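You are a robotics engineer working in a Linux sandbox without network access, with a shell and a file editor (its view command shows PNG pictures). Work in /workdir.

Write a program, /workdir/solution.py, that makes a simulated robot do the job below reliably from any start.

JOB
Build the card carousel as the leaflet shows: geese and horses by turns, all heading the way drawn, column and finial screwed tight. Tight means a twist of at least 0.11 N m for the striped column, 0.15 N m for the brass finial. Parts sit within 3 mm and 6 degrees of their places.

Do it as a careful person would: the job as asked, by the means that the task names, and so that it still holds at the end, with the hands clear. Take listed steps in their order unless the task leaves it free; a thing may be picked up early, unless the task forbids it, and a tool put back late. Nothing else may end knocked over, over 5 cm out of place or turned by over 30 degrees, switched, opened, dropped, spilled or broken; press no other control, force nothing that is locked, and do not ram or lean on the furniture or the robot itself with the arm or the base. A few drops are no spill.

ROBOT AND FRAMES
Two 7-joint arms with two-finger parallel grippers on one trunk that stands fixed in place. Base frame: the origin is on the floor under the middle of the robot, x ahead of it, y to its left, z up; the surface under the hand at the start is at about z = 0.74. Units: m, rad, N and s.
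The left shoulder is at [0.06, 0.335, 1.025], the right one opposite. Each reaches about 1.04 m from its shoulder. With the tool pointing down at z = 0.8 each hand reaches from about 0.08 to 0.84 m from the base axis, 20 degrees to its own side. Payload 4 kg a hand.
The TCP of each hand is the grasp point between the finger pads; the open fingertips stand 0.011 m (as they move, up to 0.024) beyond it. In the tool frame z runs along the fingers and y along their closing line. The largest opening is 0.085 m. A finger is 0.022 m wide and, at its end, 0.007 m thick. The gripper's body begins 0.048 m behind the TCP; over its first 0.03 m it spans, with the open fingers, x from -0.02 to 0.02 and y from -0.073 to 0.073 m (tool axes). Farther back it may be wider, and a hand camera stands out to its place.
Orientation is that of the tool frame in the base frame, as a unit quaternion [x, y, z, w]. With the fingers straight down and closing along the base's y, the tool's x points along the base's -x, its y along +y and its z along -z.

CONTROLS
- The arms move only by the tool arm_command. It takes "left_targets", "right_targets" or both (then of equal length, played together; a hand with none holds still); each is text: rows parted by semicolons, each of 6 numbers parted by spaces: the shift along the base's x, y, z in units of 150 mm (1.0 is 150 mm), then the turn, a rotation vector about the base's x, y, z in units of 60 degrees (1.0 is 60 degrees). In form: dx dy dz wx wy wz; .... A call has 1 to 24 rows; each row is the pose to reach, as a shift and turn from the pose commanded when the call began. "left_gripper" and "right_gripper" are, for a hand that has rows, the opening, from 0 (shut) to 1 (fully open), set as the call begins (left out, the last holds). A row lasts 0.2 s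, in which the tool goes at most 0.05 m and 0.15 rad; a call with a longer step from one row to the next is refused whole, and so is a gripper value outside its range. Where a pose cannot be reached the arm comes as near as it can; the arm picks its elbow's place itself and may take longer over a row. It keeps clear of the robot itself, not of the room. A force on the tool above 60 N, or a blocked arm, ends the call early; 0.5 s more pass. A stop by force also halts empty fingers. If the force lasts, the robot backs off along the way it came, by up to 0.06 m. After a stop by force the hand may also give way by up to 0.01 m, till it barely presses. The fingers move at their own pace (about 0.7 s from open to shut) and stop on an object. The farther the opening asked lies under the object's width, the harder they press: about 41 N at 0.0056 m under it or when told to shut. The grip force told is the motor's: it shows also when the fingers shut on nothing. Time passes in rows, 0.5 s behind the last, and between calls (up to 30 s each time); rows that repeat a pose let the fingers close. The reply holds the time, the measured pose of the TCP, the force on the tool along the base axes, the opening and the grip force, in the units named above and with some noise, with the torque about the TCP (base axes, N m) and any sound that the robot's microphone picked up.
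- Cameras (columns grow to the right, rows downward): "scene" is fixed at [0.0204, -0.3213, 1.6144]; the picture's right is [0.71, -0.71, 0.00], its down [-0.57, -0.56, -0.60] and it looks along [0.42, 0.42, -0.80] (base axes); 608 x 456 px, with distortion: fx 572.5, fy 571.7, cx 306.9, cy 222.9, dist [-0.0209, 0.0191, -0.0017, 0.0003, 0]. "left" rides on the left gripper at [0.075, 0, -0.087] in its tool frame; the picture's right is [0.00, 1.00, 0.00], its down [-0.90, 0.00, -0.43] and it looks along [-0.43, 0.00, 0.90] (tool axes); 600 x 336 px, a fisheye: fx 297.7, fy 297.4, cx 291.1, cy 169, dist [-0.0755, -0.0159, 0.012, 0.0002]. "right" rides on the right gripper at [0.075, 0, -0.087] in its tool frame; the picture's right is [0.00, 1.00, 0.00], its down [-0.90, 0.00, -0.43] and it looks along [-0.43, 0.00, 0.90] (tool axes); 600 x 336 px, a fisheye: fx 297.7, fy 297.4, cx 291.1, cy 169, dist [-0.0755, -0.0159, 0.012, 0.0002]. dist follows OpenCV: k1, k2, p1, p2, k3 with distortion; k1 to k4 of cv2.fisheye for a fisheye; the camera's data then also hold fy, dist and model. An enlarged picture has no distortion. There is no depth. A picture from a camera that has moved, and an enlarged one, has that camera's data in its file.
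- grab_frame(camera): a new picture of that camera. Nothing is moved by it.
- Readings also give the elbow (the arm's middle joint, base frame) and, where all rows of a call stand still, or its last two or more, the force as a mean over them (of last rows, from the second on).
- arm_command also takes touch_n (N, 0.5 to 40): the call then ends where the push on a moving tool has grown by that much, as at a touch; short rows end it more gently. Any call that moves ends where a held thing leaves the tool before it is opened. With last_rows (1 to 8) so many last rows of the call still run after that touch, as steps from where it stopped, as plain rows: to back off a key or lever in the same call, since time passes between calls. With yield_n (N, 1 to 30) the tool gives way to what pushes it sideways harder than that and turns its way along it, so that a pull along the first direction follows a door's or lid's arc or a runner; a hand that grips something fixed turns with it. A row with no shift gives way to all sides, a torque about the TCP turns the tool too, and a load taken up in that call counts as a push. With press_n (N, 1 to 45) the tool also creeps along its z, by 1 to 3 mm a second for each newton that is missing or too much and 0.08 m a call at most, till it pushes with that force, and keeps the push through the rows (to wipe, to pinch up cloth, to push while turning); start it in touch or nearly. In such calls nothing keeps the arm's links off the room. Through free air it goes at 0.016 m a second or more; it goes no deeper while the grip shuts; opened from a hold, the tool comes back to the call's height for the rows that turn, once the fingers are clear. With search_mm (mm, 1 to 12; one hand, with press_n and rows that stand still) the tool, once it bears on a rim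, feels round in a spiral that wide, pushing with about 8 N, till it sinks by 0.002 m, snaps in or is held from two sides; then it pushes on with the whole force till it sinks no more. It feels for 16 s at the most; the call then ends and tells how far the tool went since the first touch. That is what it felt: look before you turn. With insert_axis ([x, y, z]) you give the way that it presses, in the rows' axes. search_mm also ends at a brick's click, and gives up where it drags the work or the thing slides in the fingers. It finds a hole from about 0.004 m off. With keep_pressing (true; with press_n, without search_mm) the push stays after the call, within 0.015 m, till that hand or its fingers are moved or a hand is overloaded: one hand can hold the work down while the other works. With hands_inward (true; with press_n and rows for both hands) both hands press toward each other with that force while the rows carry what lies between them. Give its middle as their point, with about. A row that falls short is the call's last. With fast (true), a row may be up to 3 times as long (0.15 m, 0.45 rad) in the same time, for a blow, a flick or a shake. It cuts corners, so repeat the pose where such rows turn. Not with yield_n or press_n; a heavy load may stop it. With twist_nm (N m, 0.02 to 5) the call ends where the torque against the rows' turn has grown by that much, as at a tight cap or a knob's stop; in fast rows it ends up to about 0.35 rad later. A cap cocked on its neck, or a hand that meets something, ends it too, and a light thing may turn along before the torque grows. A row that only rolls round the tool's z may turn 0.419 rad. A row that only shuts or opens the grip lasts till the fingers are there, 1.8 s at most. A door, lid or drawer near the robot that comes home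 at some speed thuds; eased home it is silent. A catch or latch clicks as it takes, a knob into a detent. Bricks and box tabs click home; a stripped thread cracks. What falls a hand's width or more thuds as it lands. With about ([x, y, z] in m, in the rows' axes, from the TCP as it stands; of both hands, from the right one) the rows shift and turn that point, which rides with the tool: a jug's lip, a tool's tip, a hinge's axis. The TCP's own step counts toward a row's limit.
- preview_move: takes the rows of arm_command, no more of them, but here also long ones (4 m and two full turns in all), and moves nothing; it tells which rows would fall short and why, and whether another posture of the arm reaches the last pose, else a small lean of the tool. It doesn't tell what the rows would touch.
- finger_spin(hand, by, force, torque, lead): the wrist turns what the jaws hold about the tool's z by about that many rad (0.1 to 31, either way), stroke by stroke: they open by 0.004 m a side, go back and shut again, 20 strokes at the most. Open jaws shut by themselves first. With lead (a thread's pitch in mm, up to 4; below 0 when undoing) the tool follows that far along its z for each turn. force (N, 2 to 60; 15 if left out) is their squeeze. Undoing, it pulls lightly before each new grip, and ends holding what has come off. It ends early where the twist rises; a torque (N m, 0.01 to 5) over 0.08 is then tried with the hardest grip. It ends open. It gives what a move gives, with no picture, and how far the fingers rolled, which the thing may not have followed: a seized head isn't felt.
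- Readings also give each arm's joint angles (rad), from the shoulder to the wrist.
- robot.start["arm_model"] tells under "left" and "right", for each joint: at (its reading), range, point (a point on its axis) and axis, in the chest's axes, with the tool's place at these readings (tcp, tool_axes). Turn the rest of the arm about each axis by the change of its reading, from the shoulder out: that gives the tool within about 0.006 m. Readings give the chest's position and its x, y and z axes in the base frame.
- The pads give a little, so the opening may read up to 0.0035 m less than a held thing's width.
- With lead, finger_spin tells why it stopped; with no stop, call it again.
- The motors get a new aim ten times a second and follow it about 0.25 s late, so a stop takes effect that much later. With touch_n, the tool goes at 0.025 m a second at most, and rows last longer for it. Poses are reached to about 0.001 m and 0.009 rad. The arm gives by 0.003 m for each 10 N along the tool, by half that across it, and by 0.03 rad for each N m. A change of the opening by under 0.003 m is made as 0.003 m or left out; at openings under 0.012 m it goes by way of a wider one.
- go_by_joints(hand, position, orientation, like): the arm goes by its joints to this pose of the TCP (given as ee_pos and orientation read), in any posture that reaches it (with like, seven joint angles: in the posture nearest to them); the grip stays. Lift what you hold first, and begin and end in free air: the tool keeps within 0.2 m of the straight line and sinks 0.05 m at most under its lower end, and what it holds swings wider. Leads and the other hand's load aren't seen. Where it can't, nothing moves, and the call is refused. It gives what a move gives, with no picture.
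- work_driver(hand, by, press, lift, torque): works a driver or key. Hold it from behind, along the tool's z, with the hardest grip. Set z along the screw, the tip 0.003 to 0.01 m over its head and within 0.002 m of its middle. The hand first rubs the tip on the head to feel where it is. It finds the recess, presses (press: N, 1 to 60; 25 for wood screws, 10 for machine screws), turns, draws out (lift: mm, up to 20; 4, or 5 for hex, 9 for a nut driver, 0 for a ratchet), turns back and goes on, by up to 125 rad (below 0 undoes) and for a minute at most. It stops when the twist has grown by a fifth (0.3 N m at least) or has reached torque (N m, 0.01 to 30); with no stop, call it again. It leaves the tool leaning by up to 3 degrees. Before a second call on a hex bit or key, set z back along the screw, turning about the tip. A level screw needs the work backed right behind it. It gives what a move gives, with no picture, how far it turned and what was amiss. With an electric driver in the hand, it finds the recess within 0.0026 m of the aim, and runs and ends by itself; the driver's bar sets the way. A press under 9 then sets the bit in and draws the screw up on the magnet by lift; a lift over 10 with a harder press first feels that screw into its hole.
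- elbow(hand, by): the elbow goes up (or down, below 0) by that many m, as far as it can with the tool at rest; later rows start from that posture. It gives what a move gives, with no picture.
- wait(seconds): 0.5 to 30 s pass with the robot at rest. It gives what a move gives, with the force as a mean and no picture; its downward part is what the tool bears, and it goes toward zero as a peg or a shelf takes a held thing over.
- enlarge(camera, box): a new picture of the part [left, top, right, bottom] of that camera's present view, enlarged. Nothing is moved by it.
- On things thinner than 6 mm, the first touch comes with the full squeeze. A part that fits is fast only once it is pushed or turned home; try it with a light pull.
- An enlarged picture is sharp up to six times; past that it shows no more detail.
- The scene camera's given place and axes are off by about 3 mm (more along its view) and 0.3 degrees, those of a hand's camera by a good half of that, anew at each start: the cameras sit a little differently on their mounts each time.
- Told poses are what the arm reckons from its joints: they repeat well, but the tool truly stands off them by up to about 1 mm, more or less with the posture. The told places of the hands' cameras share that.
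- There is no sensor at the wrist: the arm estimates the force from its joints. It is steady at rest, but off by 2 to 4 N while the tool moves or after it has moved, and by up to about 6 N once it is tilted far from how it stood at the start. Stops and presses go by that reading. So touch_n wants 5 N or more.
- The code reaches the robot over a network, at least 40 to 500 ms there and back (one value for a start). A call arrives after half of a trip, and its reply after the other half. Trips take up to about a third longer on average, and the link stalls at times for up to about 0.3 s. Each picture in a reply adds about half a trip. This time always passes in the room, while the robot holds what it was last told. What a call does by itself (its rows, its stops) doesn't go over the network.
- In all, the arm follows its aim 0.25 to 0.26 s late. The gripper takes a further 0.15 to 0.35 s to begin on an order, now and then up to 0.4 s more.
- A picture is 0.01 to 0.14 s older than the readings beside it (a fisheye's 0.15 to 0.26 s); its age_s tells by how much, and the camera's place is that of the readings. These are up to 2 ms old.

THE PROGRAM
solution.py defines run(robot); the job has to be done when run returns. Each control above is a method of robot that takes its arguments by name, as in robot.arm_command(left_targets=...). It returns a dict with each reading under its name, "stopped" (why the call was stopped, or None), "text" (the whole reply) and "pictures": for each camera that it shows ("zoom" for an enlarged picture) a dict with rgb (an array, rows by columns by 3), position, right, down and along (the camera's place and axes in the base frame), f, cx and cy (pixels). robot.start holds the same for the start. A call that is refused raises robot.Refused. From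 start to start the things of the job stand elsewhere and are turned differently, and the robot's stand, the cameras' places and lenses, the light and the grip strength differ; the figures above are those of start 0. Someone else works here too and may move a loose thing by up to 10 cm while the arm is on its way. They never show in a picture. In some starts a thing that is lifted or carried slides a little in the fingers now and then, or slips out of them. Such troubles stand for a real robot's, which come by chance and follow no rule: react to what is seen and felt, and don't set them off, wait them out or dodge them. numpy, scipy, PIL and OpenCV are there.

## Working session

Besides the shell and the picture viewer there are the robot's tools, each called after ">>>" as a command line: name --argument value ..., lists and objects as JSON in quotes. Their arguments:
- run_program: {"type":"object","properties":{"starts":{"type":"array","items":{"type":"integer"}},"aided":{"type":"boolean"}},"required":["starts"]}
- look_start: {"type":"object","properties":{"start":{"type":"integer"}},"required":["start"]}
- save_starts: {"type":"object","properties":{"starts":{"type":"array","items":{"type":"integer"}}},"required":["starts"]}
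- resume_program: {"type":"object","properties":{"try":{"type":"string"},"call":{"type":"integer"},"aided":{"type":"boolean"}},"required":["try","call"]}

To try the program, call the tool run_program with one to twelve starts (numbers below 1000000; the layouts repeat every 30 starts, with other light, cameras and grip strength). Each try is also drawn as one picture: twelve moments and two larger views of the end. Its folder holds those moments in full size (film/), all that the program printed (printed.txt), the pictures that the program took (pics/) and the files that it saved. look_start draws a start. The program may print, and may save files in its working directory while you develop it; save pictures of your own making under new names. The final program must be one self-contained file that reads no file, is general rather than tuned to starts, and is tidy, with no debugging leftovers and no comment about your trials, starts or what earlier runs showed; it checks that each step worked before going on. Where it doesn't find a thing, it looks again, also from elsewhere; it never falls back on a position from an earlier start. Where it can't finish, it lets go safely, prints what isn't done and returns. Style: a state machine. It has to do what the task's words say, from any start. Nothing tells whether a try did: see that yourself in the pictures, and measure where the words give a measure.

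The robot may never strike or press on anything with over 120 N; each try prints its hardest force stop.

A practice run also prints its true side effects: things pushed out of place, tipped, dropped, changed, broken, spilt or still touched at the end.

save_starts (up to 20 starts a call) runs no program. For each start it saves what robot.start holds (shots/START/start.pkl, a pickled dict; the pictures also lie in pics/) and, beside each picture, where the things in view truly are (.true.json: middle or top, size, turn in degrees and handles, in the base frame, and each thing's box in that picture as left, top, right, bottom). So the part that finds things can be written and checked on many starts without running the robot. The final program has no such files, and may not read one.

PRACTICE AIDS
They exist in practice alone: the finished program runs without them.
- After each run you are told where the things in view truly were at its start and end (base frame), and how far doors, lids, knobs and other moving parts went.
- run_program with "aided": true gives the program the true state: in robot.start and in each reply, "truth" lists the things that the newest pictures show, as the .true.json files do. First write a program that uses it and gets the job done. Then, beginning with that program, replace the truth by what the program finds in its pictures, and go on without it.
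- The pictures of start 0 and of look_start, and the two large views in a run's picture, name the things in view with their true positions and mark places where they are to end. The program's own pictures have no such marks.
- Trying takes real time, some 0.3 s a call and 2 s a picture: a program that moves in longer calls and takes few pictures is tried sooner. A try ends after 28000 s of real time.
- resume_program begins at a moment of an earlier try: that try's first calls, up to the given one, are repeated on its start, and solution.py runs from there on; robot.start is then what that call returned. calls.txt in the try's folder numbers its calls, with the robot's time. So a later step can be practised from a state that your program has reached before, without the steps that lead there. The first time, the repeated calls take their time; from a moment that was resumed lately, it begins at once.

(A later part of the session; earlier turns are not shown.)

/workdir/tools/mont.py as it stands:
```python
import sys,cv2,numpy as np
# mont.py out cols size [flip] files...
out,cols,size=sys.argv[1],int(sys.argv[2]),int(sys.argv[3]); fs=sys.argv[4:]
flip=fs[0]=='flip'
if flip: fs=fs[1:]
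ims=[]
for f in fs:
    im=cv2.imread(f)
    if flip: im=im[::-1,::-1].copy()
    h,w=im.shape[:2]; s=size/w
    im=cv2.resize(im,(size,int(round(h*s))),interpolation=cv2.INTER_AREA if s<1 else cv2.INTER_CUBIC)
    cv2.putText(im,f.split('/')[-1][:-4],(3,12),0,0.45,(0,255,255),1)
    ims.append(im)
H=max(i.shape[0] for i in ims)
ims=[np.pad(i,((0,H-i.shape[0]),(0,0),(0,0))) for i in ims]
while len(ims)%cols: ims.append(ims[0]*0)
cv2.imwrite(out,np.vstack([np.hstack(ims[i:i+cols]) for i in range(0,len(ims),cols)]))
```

```bash
cd /workdir && n=$(grep -n "TROUBLE" runs/070_start156/log.txt | head -1 | cut -d: -f1); sed -n "$((n-3)),\$p" runs/070_start156/log.txt | grep -v "preview \|glance\|JOINTS\|'hand'\|gripper': 1.0" | awk '!/fit_best/ || $5>0.5' | cut -c1-200 | head -150
```

```text
[56 125s]       r {'right_gripper': 0.0} p [304.7  79.2 781.3] F [0.5 0.6 1.7] Tz 0.18 w 30.7 g 20   
[57 128s] == MOUNT washer 0 t=121 previews 51
[58 132s]       r {} p [356.   17.8 829.4] F [ 1.2 -0.2 -0.5] Tz 0.01 w 0.0 g 15 stopped in row 7 (right hand): the held thing left the tool; the commanded pose is now the  
[58 132s] !! TROUBLE the right arm did not get through: stopped in row 7 (right hand): the held thing left the tool; the commanded pose is now the measured one
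[58 132s] == RECOVER washer 0 t=123 previews 54
[59 133s]       r {'right_gripper': 0.1411764705882353} p [356.1  17.7 829.4] F [ 1.3 -0.3 -0.4] Tz 0.00 w 12.0 g 0   
[60 134s] == SURVEY washer 0 t=127 previews 54
[80 165s]    TRUTH [([0.303, 0.079, 0.759], -91.0, 0), ([0.303, 0.078, 0.759], -90.0, 0), ([0.304, 0.078, 0.784], -90.0, 0), ([0.338, 0.036, 0.751], -109.0, 0)]
[80 171s]    mat [411. -57. 749.] -1 leaflet [633. -37. 740.] 4 base [467. -59. 780.]; washer [337.  35. 750.]; deck [311. 231. 762.]; column [605. -19. 758.]; goose [ 517. -291.  801.]; goose [ 439. 
[80 171s] == FIND washer 0 t=165 previews 72
[84 181s]    f016_washer_fit_best sup 0.99 p [338.3  35.3 749. ] loc [1.  0.9 0. ] rot [0. 0. 0.] TRUE d[-0.  1.  0.] tilt 0 yaw -109.0 (est lean 0.0 yaw -30)
[84 181s]    f017_washer_fit_freely sup 0.99 p [338.3  35.3 748.7] loc [-0.  -0.  -0.3] rot [-0.1  0.  -0. ] TRUE d[-0.  1.  0.] tilt 0 yaw -109.0 (est lean 0.1 yaw -30)
[84 181s] == PICK washer 0 t=180 previews 76
[84 183s]    plan 0.21 w32 o44 right z [0.0, 0.0, -1.0] x [0.71, -0.71, 0.0]
[85 184s]       r {'right_gripper': 0.5176470588235293} p [350.7  34.8 833. ] F [ 0.7  0.1 -1.2] Tz 0.05 w 44.4 g 0   
[87 187s]    f018_washer_last_look sup 0.95 p [338.5  34.7 749. ] loc [ 0.5 -0.5  0. ] rot [0. 0. 0.] TRUE d[-1.  1.  0.] tilt 0 yaw -109.0 (est lean 0.0 yaw -30)
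[89 188s]       r {'touch_n': 10} p [338.9  35.3 773.3] F [-0.1  0.5 -0.7] Tz 0.34 w 44.4 g 0   
[90 192s]       r {'right_gripper': 0.0} p [338.8  35.2 773.5] F [-0.4  0.1  1.9] Tz 0.31 w 29.5 g 21   
[91 196s] == MOUNT washer 0 t=193 previews 79
[95 210s]    f019_washer_locate_carousel sup 1.00 p [466.6 -59.2 749. ] loc [-0.4 -0.2  0. ] rot [0. 0. 0.] 
[96 211s]    f020_washer_measure_mouth sup 0.96 p [466.5 -58.9 812. ] loc [ 0.3 -0.1  0. ] rot [ 0.  0. -0.] 
[98 214s]    f021_washer_measure_load sup 1.00 p [467.8 -60.5 835.6] loc [-1.3  0.2 -0.9] rot [0.3 0.8 0. ] TRUE d[-1.  1.  1.] tilt 0 yaw 37.0 (est lean 0.6 yaw -241)
[100 218s]       r {'touch_n': 9} p [465.6 -57.5 845.8] F [-0.2  0.7 -0.2] Tz 0.32 w 29.5 g 21   
[102 221s]       r {'touch_n': 9} p [466.1 -57.6 840.1] F [ 0.1  0.9 -0.8] Tz 0.31 w 29.5 g 20   
[104 231s]       r {'touch_n': 6} p [466.  -57.5 814.4] F [ 1.1 -1.5 -0.6] Tz 0.33 w 29.5 g 21   
[105 242s]       r {'touch_n': 6} p [466.4 -57.4 793.5] F [ 0.2 -2.   1.2] Tz 0.13 w 29.5 g 22 stopped in row 19 (right hand): the force on the tool changed by as much as was asked; the  
[106 244s]       r {'right_gripper': 0.5176470588235293} p [466.4 -57.4 793.5] F [ 0.4 -2.   0.5] Tz 0.12 w 43.9 g 0   
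[107 245s] == CHECK washer 0 t=220 previews 83
[109 248s]    f022_washer_locate_carousel sup 0.51 p [466.5 -59.8 749. ] loc [-0.1 -0.9  0. ] rot [0. 0. 0.] 
[112 252s]    f023_washer_inspect sup 0.86 p [466.8 -59.  769. ] loc [ 0.5 -0.6  0. ] rot [ 0.  0. -0.] TRUE d[-1.  0.  0.] tilt 0 yaw 37.0 (est lean 0.0 yaw -241)
[112 252s]    f024_washer_fit_freely sup 0.86 p [466.9 -59.1 768.7] loc [-0.1 -0.  -0.3] rot [-0.1  0.1 -0. ] TRUE d[-1.  0.  0.] tilt 0 yaw 37.0 (est lean 0.1 yaw -241)
[112 252s] == FIND deck 1 t=226 previews 87
[112 252s]    truth []
[117 264s]    f025_deck_fit_best sup 1.00 p [309.7 235.4 749. ] loc [1.1 4.5 0. ] rot [0.  0.  4.6] TRUE d[ 0. -0.  0.] tilt 0 yaw -55.0 (est lean 0.0 yaw 35)
[117 265s]    f026_deck_fit_freely sup 1.00 p [309.9 235.2 748.5] loc [ 0.1 -0.3 -0.5] rot [-0.1  0.1  0. ] TRUE d[ 0. -0.  1.] tilt 0 yaw -55.0 (est lean 0.1 yaw 35)
[117 265s] == PICK deck 1 t=240 previews 92
[118 270s]    plan 0.40 w30 o42 right z [0.0, 0.0, -1.0] x [1.0, 0.08, 0.0]
[120 275s]    f027_deck_last_look sup 0.98 p [311.4 234.4 749. ] loc [ 0.9 -1.9 -0. ] rot [ 0.   0.  -0.1] TRUE d[-1.  1.  0.] tilt 0 yaw -55.0 (est lean 0.0 yaw 34)
[122 277s]       r {'touch_n': 10} p [311.1 234.2 785. ] F [ 1.3 -0.4  0.2] Tz 0.26 w 43.9 g 0   
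[123 279s]       r {'right_gripper': 0.0} p [311.4 234.6 784.7] F [ 2.2 -1.1 -0.8] Tz 0.15 w 28.8 g 21   
[124 282s] == MOUNT deck 1 t=260 previews 96
[127 289s]    f028_deck_locate_carousel sup 0.63 p [466.8 -59.2 749. ] loc [0.3 0.6 0. ] rot [0. 0. 0.] 
[128 290s]    f029_deck_measure_mouth sup 0.91 p [466.9 -59.1 812. ] loc [-0.1 -0.2  0. ] rot [ 0.  0. -0.] 
[130 293s]    f030_deck_measure_load sup 1.00 p [467.7 -60.  836.2] loc [-0.2  0.  -0.4] rot [0.1 0.  0. ] TRUE d[-1. -0.  1.] tilt 0 yaw 44.0 (est lean 0.4 yaw -226)
[132 296s]       r {'touch_n': 9} p [466.  -58.2 856.5] F [-0.6 -1.1  0.3] Tz 0.32 w 28.8 g 21   
[134 299s]       r {'touch_n': 9} p [466.7 -58.2 850.8] F [-0.1 -1.8 -0.4] Tz 0.38 w 28.8 g 21   
[136 305s]       r {'touch_n': 6} p [466.6 -58.3 827.7] F [ 0.7 -0.9 -0.2] Tz 0.30 w 28.8 g 20   
[137 314s]       r {'touch_n': 6} p [466.5 -58.4 808.6] F [-0.3  0.1  1.2] Tz 0.29 w 28.8 g 21 stopped in row 18 (right hand): the force on the tool changed by as much as was asked; the  
[138 316s]       r {'right_gripper': 0.49411764705882344} p [466.5 -58.4 808.6] F [-0.1  0.2  0.5] Tz 0.29 w 42.0 g 0   
[139 317s] == CHECK deck 1 t=284 previews 100
[141 320s]    f031_deck_locate_carousel sup 0.96 p [467.  -59.6 773. ] loc [-0.3  0.3  0. ] rot [ 0.   0.  -0.4] 
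[145 327s]    f032_deck_inspect sup 0.96 p [466.5 -59.5 773. ] loc [0.3 0.3 0. ] rot [0. 0. 0.] TRUE d[-1.  1.  0.] tilt 0 yaw 44.0 (est lean 0.0 yaw -226)
[145 329s]    f033_deck_fit_freely sup 0.98 p [466.7 -59.5 772.5] loc [-0.2 -0.1 -0.5] rot [0.  0.1 0. ] TRUE d[-1.  1.  1.] tilt 0 yaw 44.0 (est lean 0.1 yaw -226)
[145 329s] == FIND column 2 t=294 previews 104
[145 329s]    truth [('dec', 786, 0)]
[149 337s]    f034_column_fit_best sup 0.93 p [629.6 -62.9 760.3] loc [-1.9  7.7 15.8] rot [ 6.2  3.6 -0. ] TRUE d[-1.  0.  1.] tilt 93 yaw 69.0 (est lean 93.6 yaw -238)
[149 337s]    f035_column_fit_freely sup 0.93 p [629.6 -62.9 760.3] loc [ 0. -0.  0.] rot [ 0. -0. -0.] TRUE d[-1.  0.  1.] tilt 93 yaw 69.0 (est lean 93.6 yaw -238)
[149 337s] == PICK column 2 t=303 previews 108
[150 344s]    plan 1.52 w30 o42 left z [0.21, -0.6, -0.77] x [0.5, -0.61, 0.61]
[151 345s]       l {'left_gripper': 0.49411764705882344} p [ 380.7  560.2 1050. ] F [-0.9  0.1 -0.4] Tz -0.08 w 42.0 g 0   
[153 348s]    f036_column_last_look sup 0.95 p [628.7 -62.7 760.3] loc [-0.   0.7  0.6] rot [-0.1 -0.  -0. ] TRUE d[-0.  0.  1.] tilt 93 yaw 69.0 (est lean 93.6 yaw -238)
[155 351s]       l {'touch_n': 10} p [594.6  -2.6 772.3] F [-2.4 -0.5 -0.9] Tz 0.23 w 42.0 g 0   
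[156 352s]       l {'left_gripper': 0.0} p [594.7  -2.4 772.2] F [-2.4 -0.4 -0.6] Tz 0.25 w 29.5 g 21   
[157 354s] == RELAY column 2 t=325 previews 112
[161 363s]    f037_column_measure_load sup 0.83 p [381.4  33.4 774.5] loc [ 0.6  0.3 -0.2] rot [0.1 0.5 0.2] TRUE d[1. 1. 0.] tilt 0 yaw 44.0 (est lean 0.5 yaw -140)
[163 366s]       l {'touch_n': 9} p [393.4  46.4 827.4] F [ 0.5 -0.8 -2. ] Tz -0.15 w 29.5 g 20   
[165 368s]       l {'touch_n': 9} p [395.   46.9 822.1] F [-0.7 -1.6 -3.3] Tz -0.06 w 29.5 g 21   
[167 371s]       l {'touch_n': 6} p [394.8  46.6 816.5] F [-0.6 -2.2 -2.8] Tz -0.17 w 29.5 g 21 stopped in row 7 (left hand): the force on the tool changed by as much as was asked; the c  
[168 373s]       l {'left_gripper': 0.49411764705882344} p [395.2  47.7 816.5] F [-0.3 -1.2 -3.2] Tz -0.12 w 42.0 g 0   
[169 375s] == FIND column 2 t=344 previews 114
[169 375s]    truth [('dec', 786, 0)]
[173 380s]    f038_column_fit_best sup 0.83 p [384.   34.5 749. ] loc [-1.7  0.1  0. ] rot [0. 0. 0.] TRUE d[ 0.  0. -1.] tilt 0 yaw 44.0 (est lean 0.0 yaw -140)
[173 380s]    f039_column_fit_freely sup 0.86 p [383.8  34.4 748.5] loc [ 0.2 -0.1 -0.5] rot [-0.  -0.1  0. ] TRUE d[ 0.  0. -0.] tilt 0 yaw 44.0 (est lean 0.1 yaw -140)
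[173 380s] == PICK column 2 t=350 previews 118
[174 384s]    plan 0.19 w30 o42 right z [0.0, 0.0, -1.0] x [0.98, 0.17, 0.0]
[176 387s]    f040_column_last_look sup 0.89 p [384.6  33.3 749. ] loc [0.4 1.3 0. ] rot [ 0.  0. -0.] TRUE d[-1.  2. -1.] tilt 0 yaw 44.0 (est lean 0.0 yaw -140)
[178 390s]       r {'touch_n': 10} p [384.6  33.6 839.6] F [-0.4 -1.5 -1.6] Tz 0.37 w 42.0 g 0   
[179 392s]       r {'right_gripper': 0.0} p [384.7  33.6 840.1] F [-0.2 -1.3 -1. ] Tz 0.37 w 29.5 g 21   
[180 394s] == MOUNT column 2 t=370 previews 122
[182 397s]    f041_column_locate_carousel sup 0.96 p [467.  -59.2 773. ] loc [ 0.3 -0.3  0. ] rot [0.  0.  0.1] 
[183 399s]    f042_column_measure_mouth sup 0.89 p [466.6 -59.4 812. ] loc [ 0.4 -0.   0. ] rot [0. 0. 0.] 
[185 401s]    f043_column_measure_load sup 0.90 p [467. -59. 836.] loc [-0.8 -0.5 -0.5] rot [-0.7  0.4 -0. ] TRUE d[-1.  1.  1.] tilt 1 yaw 33.0 (est lean 0.6 yaw -151)
[187 404s]       r {'touch_n': 9} p [466.5 -59.  911.7] F [-0.5 -0.2 -0.7] Tz 0.35 w 29.5 g 20   
[189 406s]       r {'touch_n': 9} p [466.1 -60.  906.2] F [-1.1 -0.8 -1.1] Tz 0.31 w 29.5 g 21   
[191 411s]       r {'touch_n': 6} p [466.1 -58.9 894.3] F [-0.8 -0.2  0.3] Tz 0.24 w 29.5 g 21 stopped in row 13 (right hand): the force on the tool changed by as much as was asked; the  
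[192 412s]       r {'right_gripper': 0.49411764705882344} p [465.6 -60.  894.6] F [-1.7 -0.7  0.6] Tz 0.25 w 42.7 g 0   
[193 414s] == SCREW column 2 t=386 previews 126
[195 418s]    f044_column_last_look sup 0.80 p [466.5 -59.4 803. ] loc [ 0.1 -0.   0. ] rot [0. 0. 0.] TRUE d[-1.  0.  1.] tilt 0 yaw 33.0 (est lean 0.0 yaw -151)
[197 421s]       r {'touch_n': 10} p [466.  -59.  893.9] F [ 0.4 -0.8  0.4] Tz 0.42 w 42.5 g 0   [('l base', -91.0), ('column', 33.0), ('finial', 142.0)]
[198 423s]       r {'right_gripper': 0.0} p [466.2 -58.9 894.2] F [ 0.8 -0.5  0.7] Tz 0.42 w 29.3 g 21   [('l base', -91.0), ('column', 33.0), ('finial', 142.0)]
[199 437s]       r {'press_n': 4.0, 'twist_nm': 0.35} p [466.4 -59.  893.5] F [ 0.1 -1.1  3.9] Tz 0.30 w 29.3 g 21   [('l base', -91.0), ('column', -155.0), ('finial', 142.0)]
[200 439s]       r {'right_gripper': 0.49411764705882344} p [466.4 -59.  893.5] F [ 1.2 -0.6 -0.5] Tz 0.29 w 42.7 g 0   [('l base', -91.0), ('column', -155.0), ('finial', 142.0)]
[203 444s]       r {'right_gripper': 0.0} p [466.5 -59.7 893.8] F [ 1.1  0.8 -0.6] Tz -0.01 w 30.0 g 21   [('l base', -91.0), ('column', -155.0), ('finial', 142.0)]
[204 465s]       r {'press_n': 4.0, 'twist_nm': 0.35} p [466.1 -58.8 892.7] F [-0.2  1.1  3.6] Tz 0.24 w 30.0 g 20   [('l base', -91.0), ('column', 17.0), ('finial', 142.0)]
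[205 467s]       r {'right_gripper': 0.49411764705882344} p [466.  -58.9 892.7] F [ 1.1 -0.6 -0.6] Tz 0.23 w 42.0 g 0   [('l base', -91.0), ('column', 17.0), ('finial', 142.0)]
[208 473s]       r {'right_gripper': 0.0} p [466.7 -59.4 893.6] F [ 1.4 -0.9  0.2] Tz -0.01 w 30.0 g 20   [('l base', -91.0), ('column', 17.0), ('finial', 142.0)]
[209 492s]       r {'press_n': 4.0, 'twist_nm': 0.35} p [466.7 -59.1 893. ] F [-0.3 -2.1 -0.7] Tz 0.35 w 30.0 g 21 stopped in row 23 (right hand): the torque grew by the amount asked; the commanded po
[210 496s]       r {'press_n': 4.0} p [466.6 -59.  892.8] F [ 0.  -3.1  2.6] Tz 0.31 w 30.0 g 21   [('l base', -91.0), ('column', -179.0), ('finial', 142.0)]
[211 498s]       r {'right_gripper': 0.49411764705882344} p [466.7 -59.  890.9] F [ 0.5 -1.1 -0.3] Tz 0.37 w 41.5 g 0   [('l base', -91.0), ('column', -179.0), ('finial', 142.0)]
[214 504s]       r {'right_gripper': 0.0} p [466.2 -58.3 893.7] F [ 0.  -2.2 -1.4] Tz 0.09 w 30.0 g 20   [('l base', -91.0), ('column', -179.0), ('finial', 142.0)]
[215 521s]       r {'press_n': 4.0, 'twist_nm': 0.35} p [466.9 -59.4 893. ] F [ 0.6 -0.4  3.1] Tz 0.18 w 30.0 g 21   [('l base', -91.0), ('column', -6.0), ('finial', 142.0)]
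[216 523s]       r {'right_gripper': 0.49411764705882344} p [466.9 -59.4 893. ] F [ 0.1  0.9 -0.7] Tz 0.17 w 42.0 g 0   [('l base', -91.0), ('column', -6.0), ('finial', 142.0)]
[219 529s]       r {'right_gripper': 0.0} p [467.  -59.2 893.9] F [ 0.1 -0.7  0.5] Tz -0.02 w 29.5 g 21   [('l base', -91.0), ('column', -6.0), ('finial', 142.0)]
[220 550s]       r {'press_n': 4.0, 'twist_nm': 0.35} p [466.5 -58.6 893.3] F [-0.1  0.5  3. ] Tz 0.13 w 29.5 g 21   [('l base', -91.0), ('column', 166.0), ('finial', 142.0)]
[221 552s]       r {'right_gripper': 0.49411764705882344} p [466.5 -58.5 893.3] F [ 1.5 -0.4 -0.6] Tz 0.12 w 41.5 g 0   [('l base', -91.0), ('column', 166.0), ('finial', 142.0)]
[224 557s]       r {'right_gripper': 0.0} p [466.9 -59.3 894.8] F [1.8 0.2 0.2] Tz 0.06 w 29.5 g 21   [('l base', -91.0), ('column', 166.0), ('finial', 142.0)]
[225 568s]       r {'press_n': 4.0, 'twist_nm': 0.35} p [466.5 -59.  894.2] F [ 1.1 -2.2  3.9] Tz 0.17 w 29.5 g 20   [('l base', -91.0), ('column', 46.0), ('finial', 142.0)]
[226 570s]       r {'right_gripper': 0.49411764705882344} p [466.5 -59.  894.1] F [ 0.7 -1.3 -0.8] Tz 0.05 w 41.5 g 0   [('l base', -91.0), ('column', 46.0), ('finial', 142.0)]
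[229 576s]       r {'right_gripper': 0.0} p [466.3 -59.1 894.6] F [ 2.6 -1.1  0.2] Tz 0.04 w 30.0 g 20   [('l base', -91.0), ('column', 46.0), ('finial', 142.0)]
[230 582s]       r {'press_n': 4.0, 'twist_nm': 0.25} p [466.2 -58.  894.4] F [ 0.7  0.  -0.1] Tz -0.03 w 29.5 g 21 stopped in row 7 (right hand): the torque grew by the amount asked; the commanded po
[231 586s]       r {'press_n': 4.0} p [466.3 -58.  894.2] F [ 0.5 -2.3  3.5] Tz 0.36 w 29.3 g 21   [('l base', -91.0), ('column', 33.0), ('finial', 142.0)]
[232 589s]       r {'right_gripper': 0.49411764705882344} p [466.3 -58.1 894.1] F [ 0.  -2.1 -0.7] Tz 0.01 w 42.7 g 0   [('l base', -91.0), ('column', 33.0), ('finial', 142.0)]
[235 593s]       r {'right_gripper': 0.0} p [467.1 -59.5 893.7] F [-0.4 -0.3  0. ] Tz 0.21 w 29.5 g 20   [('l base', -91.0), ('column', 33.0), ('finial', 142.0)]
[236 595s]       r {'press_n': 4.0, 'twist_nm': 0.25} p [467.1 -59.5 893.6] F [0.1 0.3 2. ] Tz 0.18 w 29.5 g 21 stopped in row 3 (right hand): the torque grew by the amount asked; the commanded pose i
[237 600s]       r {'press_n': 4.0} p [466.9 -58.8 893.5] F [ 0.2 -0.7  3.2] Tz 0.54 w 29.5 g 21   [('l base', -95.0), ('column', 29.0), ('finial', 142.0)]
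[238 602s]       r {'right_gripper': 0.49411764705882344} p [467.1 -59.5 892.3] F [ 0.5 -1.   0.1] Tz 0.21 w 41.5 g 0   [('l base', -95.0), ('column', 29.0), ('finial', 142.0)]
[239 605s]       r {'right_gripper': 0.0} p [467.2 -59.5 892.3] F [ 1.1 -0.8  0.3] Tz 0.19 w 29.5 g 21   [('l base', -95.0), ('column', 29.0), ('finial', 142.0)]
[241 612s]       r {'right_gripper': 0.49411764705882344} p [466.8 -59.6 892.3] F [-0.1 -2.6 -0.8] Tz 0.14 w 41.5 g 0   [('l base', -102.0), ('column', 22.0), ('finial', 142.0)]
[242 613s] == CHECK column 2 t=516 previews 128
[244 616s]    f045_column_locate_carousel sup 0.69 p [466.6 -59.3 773. ] loc [0.1 0.  0. ] rot [  0.    0.  -10.6] 
[248 624s]    f046_column_inspect sup 0.80 p [466.2 -59.  799.5] loc [ 0.3 -0.4  0. ] rot [ 0.  0. -0.] TRUE d[-0.  0.  0.] tilt 0 yaw 22.0 (est lean 0.0 yaw -162)
[248 624s]    f047_column_fit_freely sup 0.83 p [466.2 -59.1 799. ] loc [-0.   0.1 -0.5] rot [ 0.1  0.1 -0. ] TRUE d[-0.  0.  0.] tilt 0 yaw 22.0 (est lean 0.1 yaw -162)
[248 624s] == FIND goose 3 t=526 previews 132
[248 624s]    truth [('dec', 786, 0)]
[252 631s]    f048_goose_fit_best sup 0.92 p [ 438.4 -214.2  750.4] loc [-0.7 -0.7  0. ] rot [0.  0.  8.9] TRUE d[-0.  0.  0.] tilt 0 yaw -91.0 (est lean 0.0 yaw -91)
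[252 632s]    f049_goose_fit_freely sup 0.94 p [ 438.4 -214.4  750.4] loc [0.2 0.  0. ] rot [-0.  -0.2  0.1] TRUE d[-0.  0.  0.] tilt 0 yaw -91.0 (est lean 0.2 yaw -91)
[252 632s] == PICK goose 3 t=533 previews 136
[252 634s]    plan 0.67 w3 o17 right z [0.01, 0.57, -0.82] x [-0.02, -0.82, -0.57]
[253 635s]       r {'right_gripper': 0.2} p [ 471.6 -195.9  908.8] F [ 0.6  0.9 -0.9] Tz 0.02 w 16.3 g 0   
[255 639s]    f050_goose_last_look sup 0.83 p [ 438.  -214.2  750.4] loc [-0.  -0.4  0. ] rot [ 0.   0.  -0.1] TRUE d[-0.  0.  0.] tilt 0 yaw -91.0 (est lean 0.0 yaw -91)
[257 641s]       r {'touch_n': 10} p [ 437.7 -218.2  852.8] F [ 0.9 -1.8 -1.4] Tz 0.29 w 16.8 g 0   
[258 642s]       r {'right_gripper': 0.0} p [ 438.6 -218.6  852.7] F [ 0.7 -1.8 -2. ] Tz 0.19 w 2.9 g 16   
[259 645s] == MOUNT goose 3 t=550 previews 139
[264 662s]    f051_goose_locate_carousel sup 0.65 p [466.8 -58.9 773. ] loc [ 0.3 -0.5  0. ] rot [ 0.   0.  -0.2] 
[266 665s]    f052_goose_measure_mouth sup 1.00 p [490.8 -12.6 783. ] loc [-0.3 -0.1  0. ] rot [ 0.  0. -0.] 
[266 665s]    f053_goose_measure_foot sup 1.00 p [492.7 -13.1 808.2] loc [-0.4 -0.7 -0. ] rot [-0. -0. -0.] TRUE d[-1. -0.  0.] tilt 0 yaw 152.0 (est lean 0.2 yaw -207)
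[268 668s]       r {'touch_n': 9} p [485.3 -10.3 892.7] F [-0.2 -0.7  1.1] Tz 0.58 w 3.1 g 17   
[270 670s]       r {'touch_n': 9} p [485.4 -10.2 887.9] F [ 0.2 -0.8  1.8] Tz 0.51 w 3.1 g 16   
[272 674s]       r {'touch_n': 6} p [485.9 -10.2 876.8] F [-0.1 -1.2  2.1] Tz 0.45 w 3.1 g 16   
[273 676s]       r {'right_gripper': 0.2} p [485.9 -10.3 876.8] F [-0.2 -1.2  2.1] Tz 0.45 w 16.8 g 0   
[274 679s] == CHECK goose 3 t=576 previews 143
[279 690s]    f054_goose_locate_carousel sup 0.77 p [465.7 -58.4 773. ] loc [1.2 0.9 0. ] rot [ 0.   0.  -0.6] 
[283 698s]    f055_goose_inspect sup 0.86 p [489.9 -12.5 773.4] loc [-0.1  0.1  0. ] rot [ 0.  -0.   0.2] TRUE d[1. 0. 0.] tilt 0 yaw 152.0 (est lean 0.0 yaw -208)
[283 699s]    f056_goose_fit_freely sup 0.86 p [489.9 -12.5 773.2] loc [ 0.  -0.  -0.2] rot [ 0. -0. -0.] TRUE d[1. 0. 0.] tilt 0 yaw 152.0 (est lean 0.1 yaw -208)
[283 699s] == FIND goose 4 t=601 previews 148
[283 699s]    truth [('dec', 786, 0), ('goo', 824, 0)]
[289 712s]    f057_goose_fit_best sup 0.91 p [ 516.8 -290.6  750.4] loc [-0.4 -0.2  0. ] rot [0.  0.  8.8] TRUE d[-1.  1.  0.] tilt 0 yaw -91.0 (est lean 0.0 yaw -91)
[289 714s]    f058_goose_fit_freely sup 0.91 p [ 516.8 -290.7  750.3] loc [ 0.1  0.  -0.1] rot [ 0.1 -0.1  0. ] TRUE d[-1.  1.  0.] tilt 0 yaw -91.0 (est lean 0.2 yaw -91)
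[289 714s] == PICK goose 4 t=618 previews 153
[289 715s]    plan 0.59 w3 o17 right z [0.01, 0.57, -0.82] x [-0.02, -0.82, -0.57]
```

```bash
cd /workdir && n=$(grep -n "TROUBLE" runs/070_start156/log.txt | sed -n 2p | cut -d: -f1); sed -n "$((n-14)),\$p" runs/070_start156/log.txt | grep -v "preview \|glance\|JOINTS\|'hand'\|gripper': 1.0\|fit_freely\|RECOVER\|SURVEY\|  mat " | awk '!/fit_best/ || $5>0.55' | cut -c1-175 | sed 's/ previews.*//' | head -95
```

```text
[407 1003s]       r {'touch_n': 9} p [ 443.5 -105.7  892.2] F [ 1.   0.5 -0.5] Tz 0.22 w 2.9 g 16   
[409 1006s]       r {'touch_n': 9} p [ 444.8 -104.9  886.5] F [ 1.1 -0.1 -0.3] Tz 0.10 w 2.9 g 16   
[411 1013s]       r {'touch_n': 6} p [ 445.  -105.4  874.5] F [ 1.8 -0.4  0.7] Tz 0.19 w 2.9 g 16   
[412 1016s]       r {'right_gripper': 0.2} p [ 445.  -105.3  874.4] F [ 1.6 -0.2  0.3] Tz 0.19 w 16.8 g 0   
[413 1017s] == CHECK horse 6 t=869
[415 1023s]    f088_horse_locate_carousel sup 0.45 p [466.  -58.8 773. ] loc [-0.   0.4  0. ] rot [ 0.   0.  -1.2] 
[419 1032s]    f089_horse_inspect sup 0.88 p [ 441.5 -104.   773.4] loc [0.7 0.6 0. ] rot [ 3.4 -0.   1. ] TRUE d[-0.  1.  0.] tilt 3 yaw -28.0 (est lean 3.4 yaw -28)
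[419 1034s] == STRAIGHTEN horse 6 t=883
[420 1037s]       r {'right_gripper': 0.2823529411764706} p [422.7 -35.7 968.5] F [-0.8 -1.3  0.7] Tz 0.35 w 24.0 g 0   
[423 1045s]    f091_horse_locate_carousel sup 0.33 p [466. -58. 773.] loc [ 0.7 -0.4  0. ] rot [0.  0.  0.2] 
[423 1045s] !! TROUBLE the carousel is not where it was seen
[444 1078s]    TRUTH [([0.436, -0.289, 0.801], -91.0, 0), ([0.44, -0.106, 0.824], -28.0, 3), ([0.435, -0.364, 0.801], -91.0, 0)]
[444 1082s] == CHECK horse 6 t=932
[446 1093s]    f092_horse_locate_carousel sup 0.49 p [465.9 -58.9 773. ] loc [ 2.3 -0.1  0. ] rot [0.  0.  0.2] 
[450 1102s]    f093_horse_inspect sup 0.90 p [ 441.6 -104.2  773.4] loc [0.6 0.7 0. ] rot [ 3.4 -0.   0.8] TRUE d[-0.  1.  0.] tilt 3 yaw -28.0 (est lean 3.4 yaw -28)
[450 1104s] == STRAIGHTEN horse 6 t=951
[451 1107s]       r {'right_gripper': 0.2823529411764706} p [439.7 -33.4 968.8] F [ 0.3 -2.4  0. ] Tz 0.30 w 24.0 g 0   
[455 1115s]    f095_horse_locate_carousel sup 0.31 p [466.1 -58.1 773. ] loc [ 0.6 -0.6  0. ] rot [0. 0. 0.] 
[455 1115s] !! TROUBLE the carousel is not where it was seen
[475 1146s]    TRUTH [([0.436, -0.289, 0.801], -91.0, 0), ([0.44, -0.106, 0.824], -28.0, 3), ([0.435, -0.364, 0.801], -91.0, 0)]
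[475 1151s] == CHECK horse 6 t=1000
[477 1159s]    f096_horse_locate_carousel sup 0.46 p [466.2 -59.1 773. ] loc [1.4 2.5 0. ] rot [0.  0.  0.2] 
[480 1167s]    f097_horse_inspect sup 0.85 p [ 441.5 -103.8  773.4] loc [-0.  1.  0.] rot [ 3.2 -0.   0.6] TRUE d[-0.  0.  0.] tilt 3 yaw -28.0 (est lean 3.2 yaw -28)
[480 1169s] == STRAIGHTEN horse 6 t=1019
[481 1171s]       r {'right_gripper': 0.2823529411764706} p [473.  -86.  979.8] F [ 0.  -0.1  0.2] Tz 0.08 w 23.5 g 0   
[484 1179s]    f099_horse_locate_carousel sup 0.41 p [467.3 -58.1 773. ] loc [ 0.3 -1.4  0. ] rot [0.  0.  0.9] 
[486 1182s]       r {'touch_n': 10} p [ 439.2 -102.4  875.8] F [-2.  -0.7 -1.1] Tz 0.68 w 23.5 g 0   
[487 1185s]       r {'right_gripper': 0.0} p [ 439.2 -102.3  875.8] F [-1.9 -0.5 -1.1] Tz 0.68 w 2.9 g 16   
[488 1190s]       r {'right_gripper': 0.2823529411764706} p [ 439.2 -102.3  875.9] F [-1.9 -0.7 -1.2] Tz 0.68 w 24.0 g 0   
[489 1193s] == CHECK horse 6 t=1039
[492 1204s]    f100_horse_locate_carousel sup 0.40 p [465.6 -58.9 773. ] loc [0.1 1.8 0. ] rot [ 0.   0.  -0.5] 
[495 1211s]    f101_horse_inspect sup 0.85 p [ 441.1 -104.3  773.4] loc [-0.1  0.4  0. ] rot [ 0.1 -0.  -0.1] TRUE d[-0.  0.  0.] tilt 0 yaw -28.0 (est lean 0.1 yaw -28)
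[495 1212s] == FIND horse 7 t=1057
[495 1212s]    truth [('dec', 786, 0), ('goo', 824, 4), ('goo', 824, 4), ('goo', 824, 4)]
[499 1249s] !! TROUBLE the horse is not in sight
[520 1298s]    TRUTH [([0.436, -0.289, 0.801], -91.0, 0), ([0.441, -0.104, 0.824], -28.0, 0), ([0.435, -0.364, 0.801], -91.0, 0)]
[520 1312s] == FIND horse 7 t=1133
[520 1312s]    truth [('dec', 786, 0), ('goo', 824, 4), ('goo', 824, 4), ('goo', 824, 4)]
[524 1328s]    f118_horse_fit_best sup 0.61 p [ 435.4 -364.5  750.4] loc [-1.4 -0.7  0. ] rot [0.  0.  8.4] TRUE d[-0.  0.  0.] tilt 0 yaw -91.0 (est lean 0.0 yaw 88)
[524 1329s]    f119_horse_fit_best sup 0.91 p [ 435.4 -364.5  750.4] loc [1.4 0.7 0. ] rot [0.  0.  8.7] TRUE d[-0.  0.  0.] tilt 0 yaw -91.0 (est lean 0.0 yaw -91)
[524 1331s] == PICK horse 7 t=1155
[524 1334s]    plan 0.53 w3 o17 right z [-0.01, -0.57, -0.82] x [0.02, 0.82, -0.57]
[525 1335s]       r {'right_gripper': 0.2} p [ 467.9 -344.8  908.3] F [ 1.3 -0.9  1.3] Tz 0.00 w 17.3 g 0   
[527 1338s]    f121_horse_last_look sup 0.72 p [ 435.6 -364.5  750.4] loc [-0.   0.2  0. ] rot [ 0.   0.  -0.4] TRUE d[-1.  0.  0.] tilt 0 yaw -91.0 (est lean 0.0 yaw -92)
[529 1340s]       r {'touch_n': 10} p [ 435.2 -360.2  852.4] F [-1.1 -0.4 -0.2] Tz 0.49 w 17.3 g 0   
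[530 1343s]       r {'right_gripper': 0.0} p [ 435.4 -360.6  852.7] F [-0.2 -0.3  0.3] Tz 0.39 w 2.9 g 16   
[531 1347s] == MOUNT horse 7 t=1171
[535 1362s]    f122_horse_locate_carousel sup 0.51 p [466.7 -58.7 773. ] loc [ 2.2 -0.9  0. ] rot [ 0.   0.  -0.6] 
[539 1370s]    f123_horse_measure_mouth sup 1.00 p [518.2 -57.4 783. ] loc [0.3 0.4 0. ] rot [ 0.  0. -0.] 
[539 1370s]    f124_horse_measure_foot sup 1.00 p [518.8 -58.5 807.1] loc [-0.9 -0.2 -0. ] rot [-0.  0.  0.] TRUE d[-1.  1.  0.] tilt 0 yaw 91.0 (est lean 0.1 yaw -269)
[541 1373s]       r {'touch_n': 9} p [517.4 -60.6 893.9] F [ 1.1  0.2 -1.3] Tz 0.09 w 2.9 g 16   
[543 1376s]       r {'touch_n': 9} p [517.4 -60.4 887.6] F [ 0.3  0.4 -2.3] Tz 0.07 w 2.9 g 16   
[545 1381s]       r {'touch_n': 6} p [517.5 -60.4 875.7] F [ 0.2  0.1 -1.5] Tz 0.20 w 2.9 g 16   
[546 1383s]       r {'right_gripper': 0.2} p [517.5 -60.2 876.9] F [-0.3 -0.1 -1.7] Tz 0.11 w 16.8 g 0   
[547 1385s] == CHECK horse 7 t=1196
[549 1390s]    f125_horse_locate_carousel sup 0.47 p [466.4 -58.4 773. ] loc [-0.1 -0.2  0. ] rot [0.  0.  0.1] 
[553 1399s]    f126_horse_inspect sup 0.90 p [518.3 -57.2 773.4] loc [0.2 0.2 0. ] rot [ 0.  -0.  -0.3] TRUE d[-0.  0.  0.] tilt 0 yaw 91.0 (est lean 0.0 yaw -269)
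[553 1400s] == FIND horse 8 t=1209
[553 1400s]    truth [('dec', 786, 0), ('goo', 824, 4), ('goo', 824, 4), ('goo', 824, 4), ('hor', 824, 0), ('hor', 824, 0)]
[559 1412s]    f128_horse_fit_best sup 0.59 p [ 436.8 -289.3  750.4] loc [-0.3  0.3  0. ] rot [  0.    0.  -11.4] TRUE d[-1.  0.  0.] tilt 0 yaw -91.0 (est lean 0.0 yaw 89)
[559 1413s]    f129_horse_fit_best sup 0.90 p [ 436.8 -289.3  750.4] loc [ 0.3 -0.2  0. ] rot [  0.    0.  -11.2] TRUE d[-1.  0.  0.] tilt 0 yaw -91.0 (est lean 0.0 yaw -91)
[559 1414s] == PICK horse 8 t=1222
[560 1419s]    plan 0.91 w3 o17 left z [-0.01, -0.57, -0.82] x [0.02, 0.82, -0.57]
[561 1420s]       l {'left_gripper': 0.2} p [ 380.4  560.3 1049.9] F [-1.2  0.8 -0.2] Tz 0.07 w 17.3 g 0   
[564 1425s]    f131_horse_last_look sup 0.73 p [ 436.  -289.3  750.4] loc [ 0.  -0.9  0. ] rot [0.  0.  0.1] TRUE d[0. 0. 0.] tilt 0 yaw -91.0 (est lean 0.0 yaw -91)
[566 1428s]       l {'touch_n': 10} p [ 436.6 -285.4  852.6] F [-1.6  0.3 -0.6] Tz 0.16 w 17.3 g 0   
[567 1429s]       l {'left_gripper': 0.0} p [ 436.5 -285.3  852.4] F [-1.6  0.4 -0.8] Tz 0.16 w 2.9 g 16   
[568 1433s] == MOUNT horse 8 t=1244
[572 1446s]    f132_horse_locate_carousel sup 0.49 p [465.4 -58.  773. ] loc [0.9 0.7 0. ] rot [0.  0.  1.2] 
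[575 1454s]       l {} p [440.6 -12.1 908.9] F [-0.1 -0.6 -1.5] Tz -0.05 w 0.0 g 16 stopped in row 3 (left hand): the held thing left the tool; the commanded pose is now the  
[575 1454s] !! TROUBLE the left arm did not get through: stopped in row 3 (left hand): the held thing left the tool; the commanded pose is now the measured one
[576 1456s]       l {'left_gripper': 0.1411764705882353} p [440.6 -12.2 909. ] F [-0.1 -0.6 -1.5] Tz -0.05 w 12.0 g 0   
[596 1481s]    TRUTH [([0.481, 0.025, 0.875], -150.0, 1), ([0.441, -0.104, 0.824], -28.0, 0), ([0.518, -0.057, 0.824], 91.0, 0), ([0.481, 0.024, 0.9], -150.0, 1), ([0.438, -0.
[596 1495s] == FIND horse 8 t=1290
[596 1495s]    truth [('dec', 786, 0), ('goo', 824, 4), ('goo', 824, 1), ('goo', 824, 1), ('hor', 824, 0), ('hor', 824, 0)]
[609 1558s]    f148_horse_fit_best sup 0.76 p [426.4  32.5 749.8] loc [1.8 3.8 1.2] rot [-0.3 -2.2 -0.8] TRUE d[-1.  1. -0.] tilt 90 yaw 100.0 (est lean 89.7 yaw 29)
[609 1559s] == PICK horse 8 t=1353
[611 1569s]    plan 3.64 w7 o15 left z [-0.33, -0.07, -0.94] x [0.93, 0.16, -0.34]
[612 1570s]       l {'left_gripper': 0.1764705882352941} p [ 380.2  560.1 1049.6] F [ 0.1  0.3 -1. ] Tz 0.08 w 15.1 g 0   
[614 1576s]    f150_horse_last_look sup 0.88 p [425.1  33.1 749.8] loc [ 0.9  0.  -1.2] rot [-0.   0.2  0. ] TRUE d[ 0.  0. -0.] tilt 90 yaw 100.0 (est lean 89.7 yaw 29)
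[616 1578s]       l {'touch_n': 10} p [520.4  50.1 776.6] F [-0.2 -0.9 -0.1] Tz 0.03 w 15.1 g 0   
[617 1580s]       l {'left_gripper': 0.0} p [520.4  50.2 776.8] F [-0.2 -0.7  0.2] Tz 0.03 w 6.5 g 20   
[618 1585s] == RELAY horse 8 t=1378
[622 1595s]    f151_horse_measure_load sup 0.08 p [246.  -48.2 777.9] loc [ 2.  -0.1  0.2] rot [ 0.5 -1.3 -1.6] TRUE d[ 1. -1.  1.] tilt 91 yaw 120.0 (est lean 90.7 yaw 6)
[622 1595s]    f152_horse_measure_load sup 0.15 p [243.6 -52.  777.2] loc [-0.1 -0.9 -3.7] rot [ 1.9 -0.  -3.3] TRUE d[4. 2. 3.] tilt 91 yaw 120.0 (est lean 92.1 yaw -2)
[622 1595s] !! TROUBLE the horse is not seen in the fingers
[640 1639s]    TRUTH [([0.475, 0.042, 0.75], 100.0, 90), ([0.441, -0.104, 0.824], -28.0, 0), ([0.518, -0.057, 0.824], 91.0, 0), ([0.475, 0.042, 0.751], 100.0, 90), ([0.476, 0.
[640 1641s] == MOUNT horse 8 t=1417
[640 1641s] == RELAY horse 8 t=1417
[644 1664s]    f153_horse_measure_load sup 0.15 p [507.6  46.8 775.6] loc [-0.1 -2.  -0.3] rot [-0.5  0.5  2.6] TRUE d[1. 0. 1.] tilt 89 yaw 149.0 (est lean 89.6 yaw -127)
[644 1665s]    f154_horse_measure_load sup 0.07 p [506.1  47.4 747. ] loc [  1.4 -30.7  -0.4] rot [-15.1  -1.5  -2.6] TRUE d[ 2.  2. 17.] tilt 89 yaw 149.0 (est lean 75.0 yaw 
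[644 1665s] !! TROUBLE the horse is not seen in the fingers
```

```bash
cd /workdir; ls runs/05[2-9]_start99 | head -60 | tr '\n' ' '; for r in 052 053 054 055 056 057 058 059; do echo $r $(wc -l < runs/${r}_start99/calls.txt) $(wc -c < runs/${r}_start99/printed.txt); done; head -c 1200 runs/052_start99/printed.txt; echo; head -c 1500 runs/055_start99/printed.txt
```

```text
runs/052_start99: calls.txt film film.png pics printed.txt solution.py  runs/053_start99: calls.txt film film.png pics printed.txt solution.py  runs/054_start99: calls.txt film film.png log.txt printed.txt solution.py  runs/055_start99: calls.txt film film.png log.txt printed.txt solution.py  runs/056_start99: calls.txt film film.png log.txt printed.txt solution.py  runs/057_start99: calls.txt film film.png log.txt printed.txt solution.py  runs/058_start99: calls.txt film film.png log.txt printed.txt solution.py  runs/059_start99: calls.txt film film.png 052 816 396
053 903 399
054 880 0
055 945 0
056 862 0
057 859 0
058 860 0
059 857 0
('l deck', [0.47, 0.023, 0.786], -68.0, 0)
(' goose', [0.421, 0.003, 0.824], -68.0, 0)
(' horse', [0.463, -0.029, 0.824], -8.0, 0)
(' goose', [0.511, -0.009, 0.824], 53.0, 0)
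(' horse', [0.518, 0.042, 0.824], 112.0, 0)
(' goose', [0.477, 0.074, 0.824], 172.0, 0)
(' horse', [0.429, 0.054, 0.824], -129.0, 0)
('canopy', [0.469, 0.022, 0.896], 110.0, 0)
('finial', [0.469, 0.022, 0.937], 105.0, 0)
```

```bash
cd /workdir && python tools/mont.py out/m.png 3 460 runs/070_start156/f091_horse_locate_carousel.jpg runs/070_start156/f151_horse_measure_load.jpg runs/070_start156/f153_horse_measure_load.jpg 2>&1 | tail -1; ls runs/070_start156 | head -5
```

```text
AttributeError: 'NoneType' object has no attribute 'shape'
calls.txt
film
film.png
log.txt
pics
```

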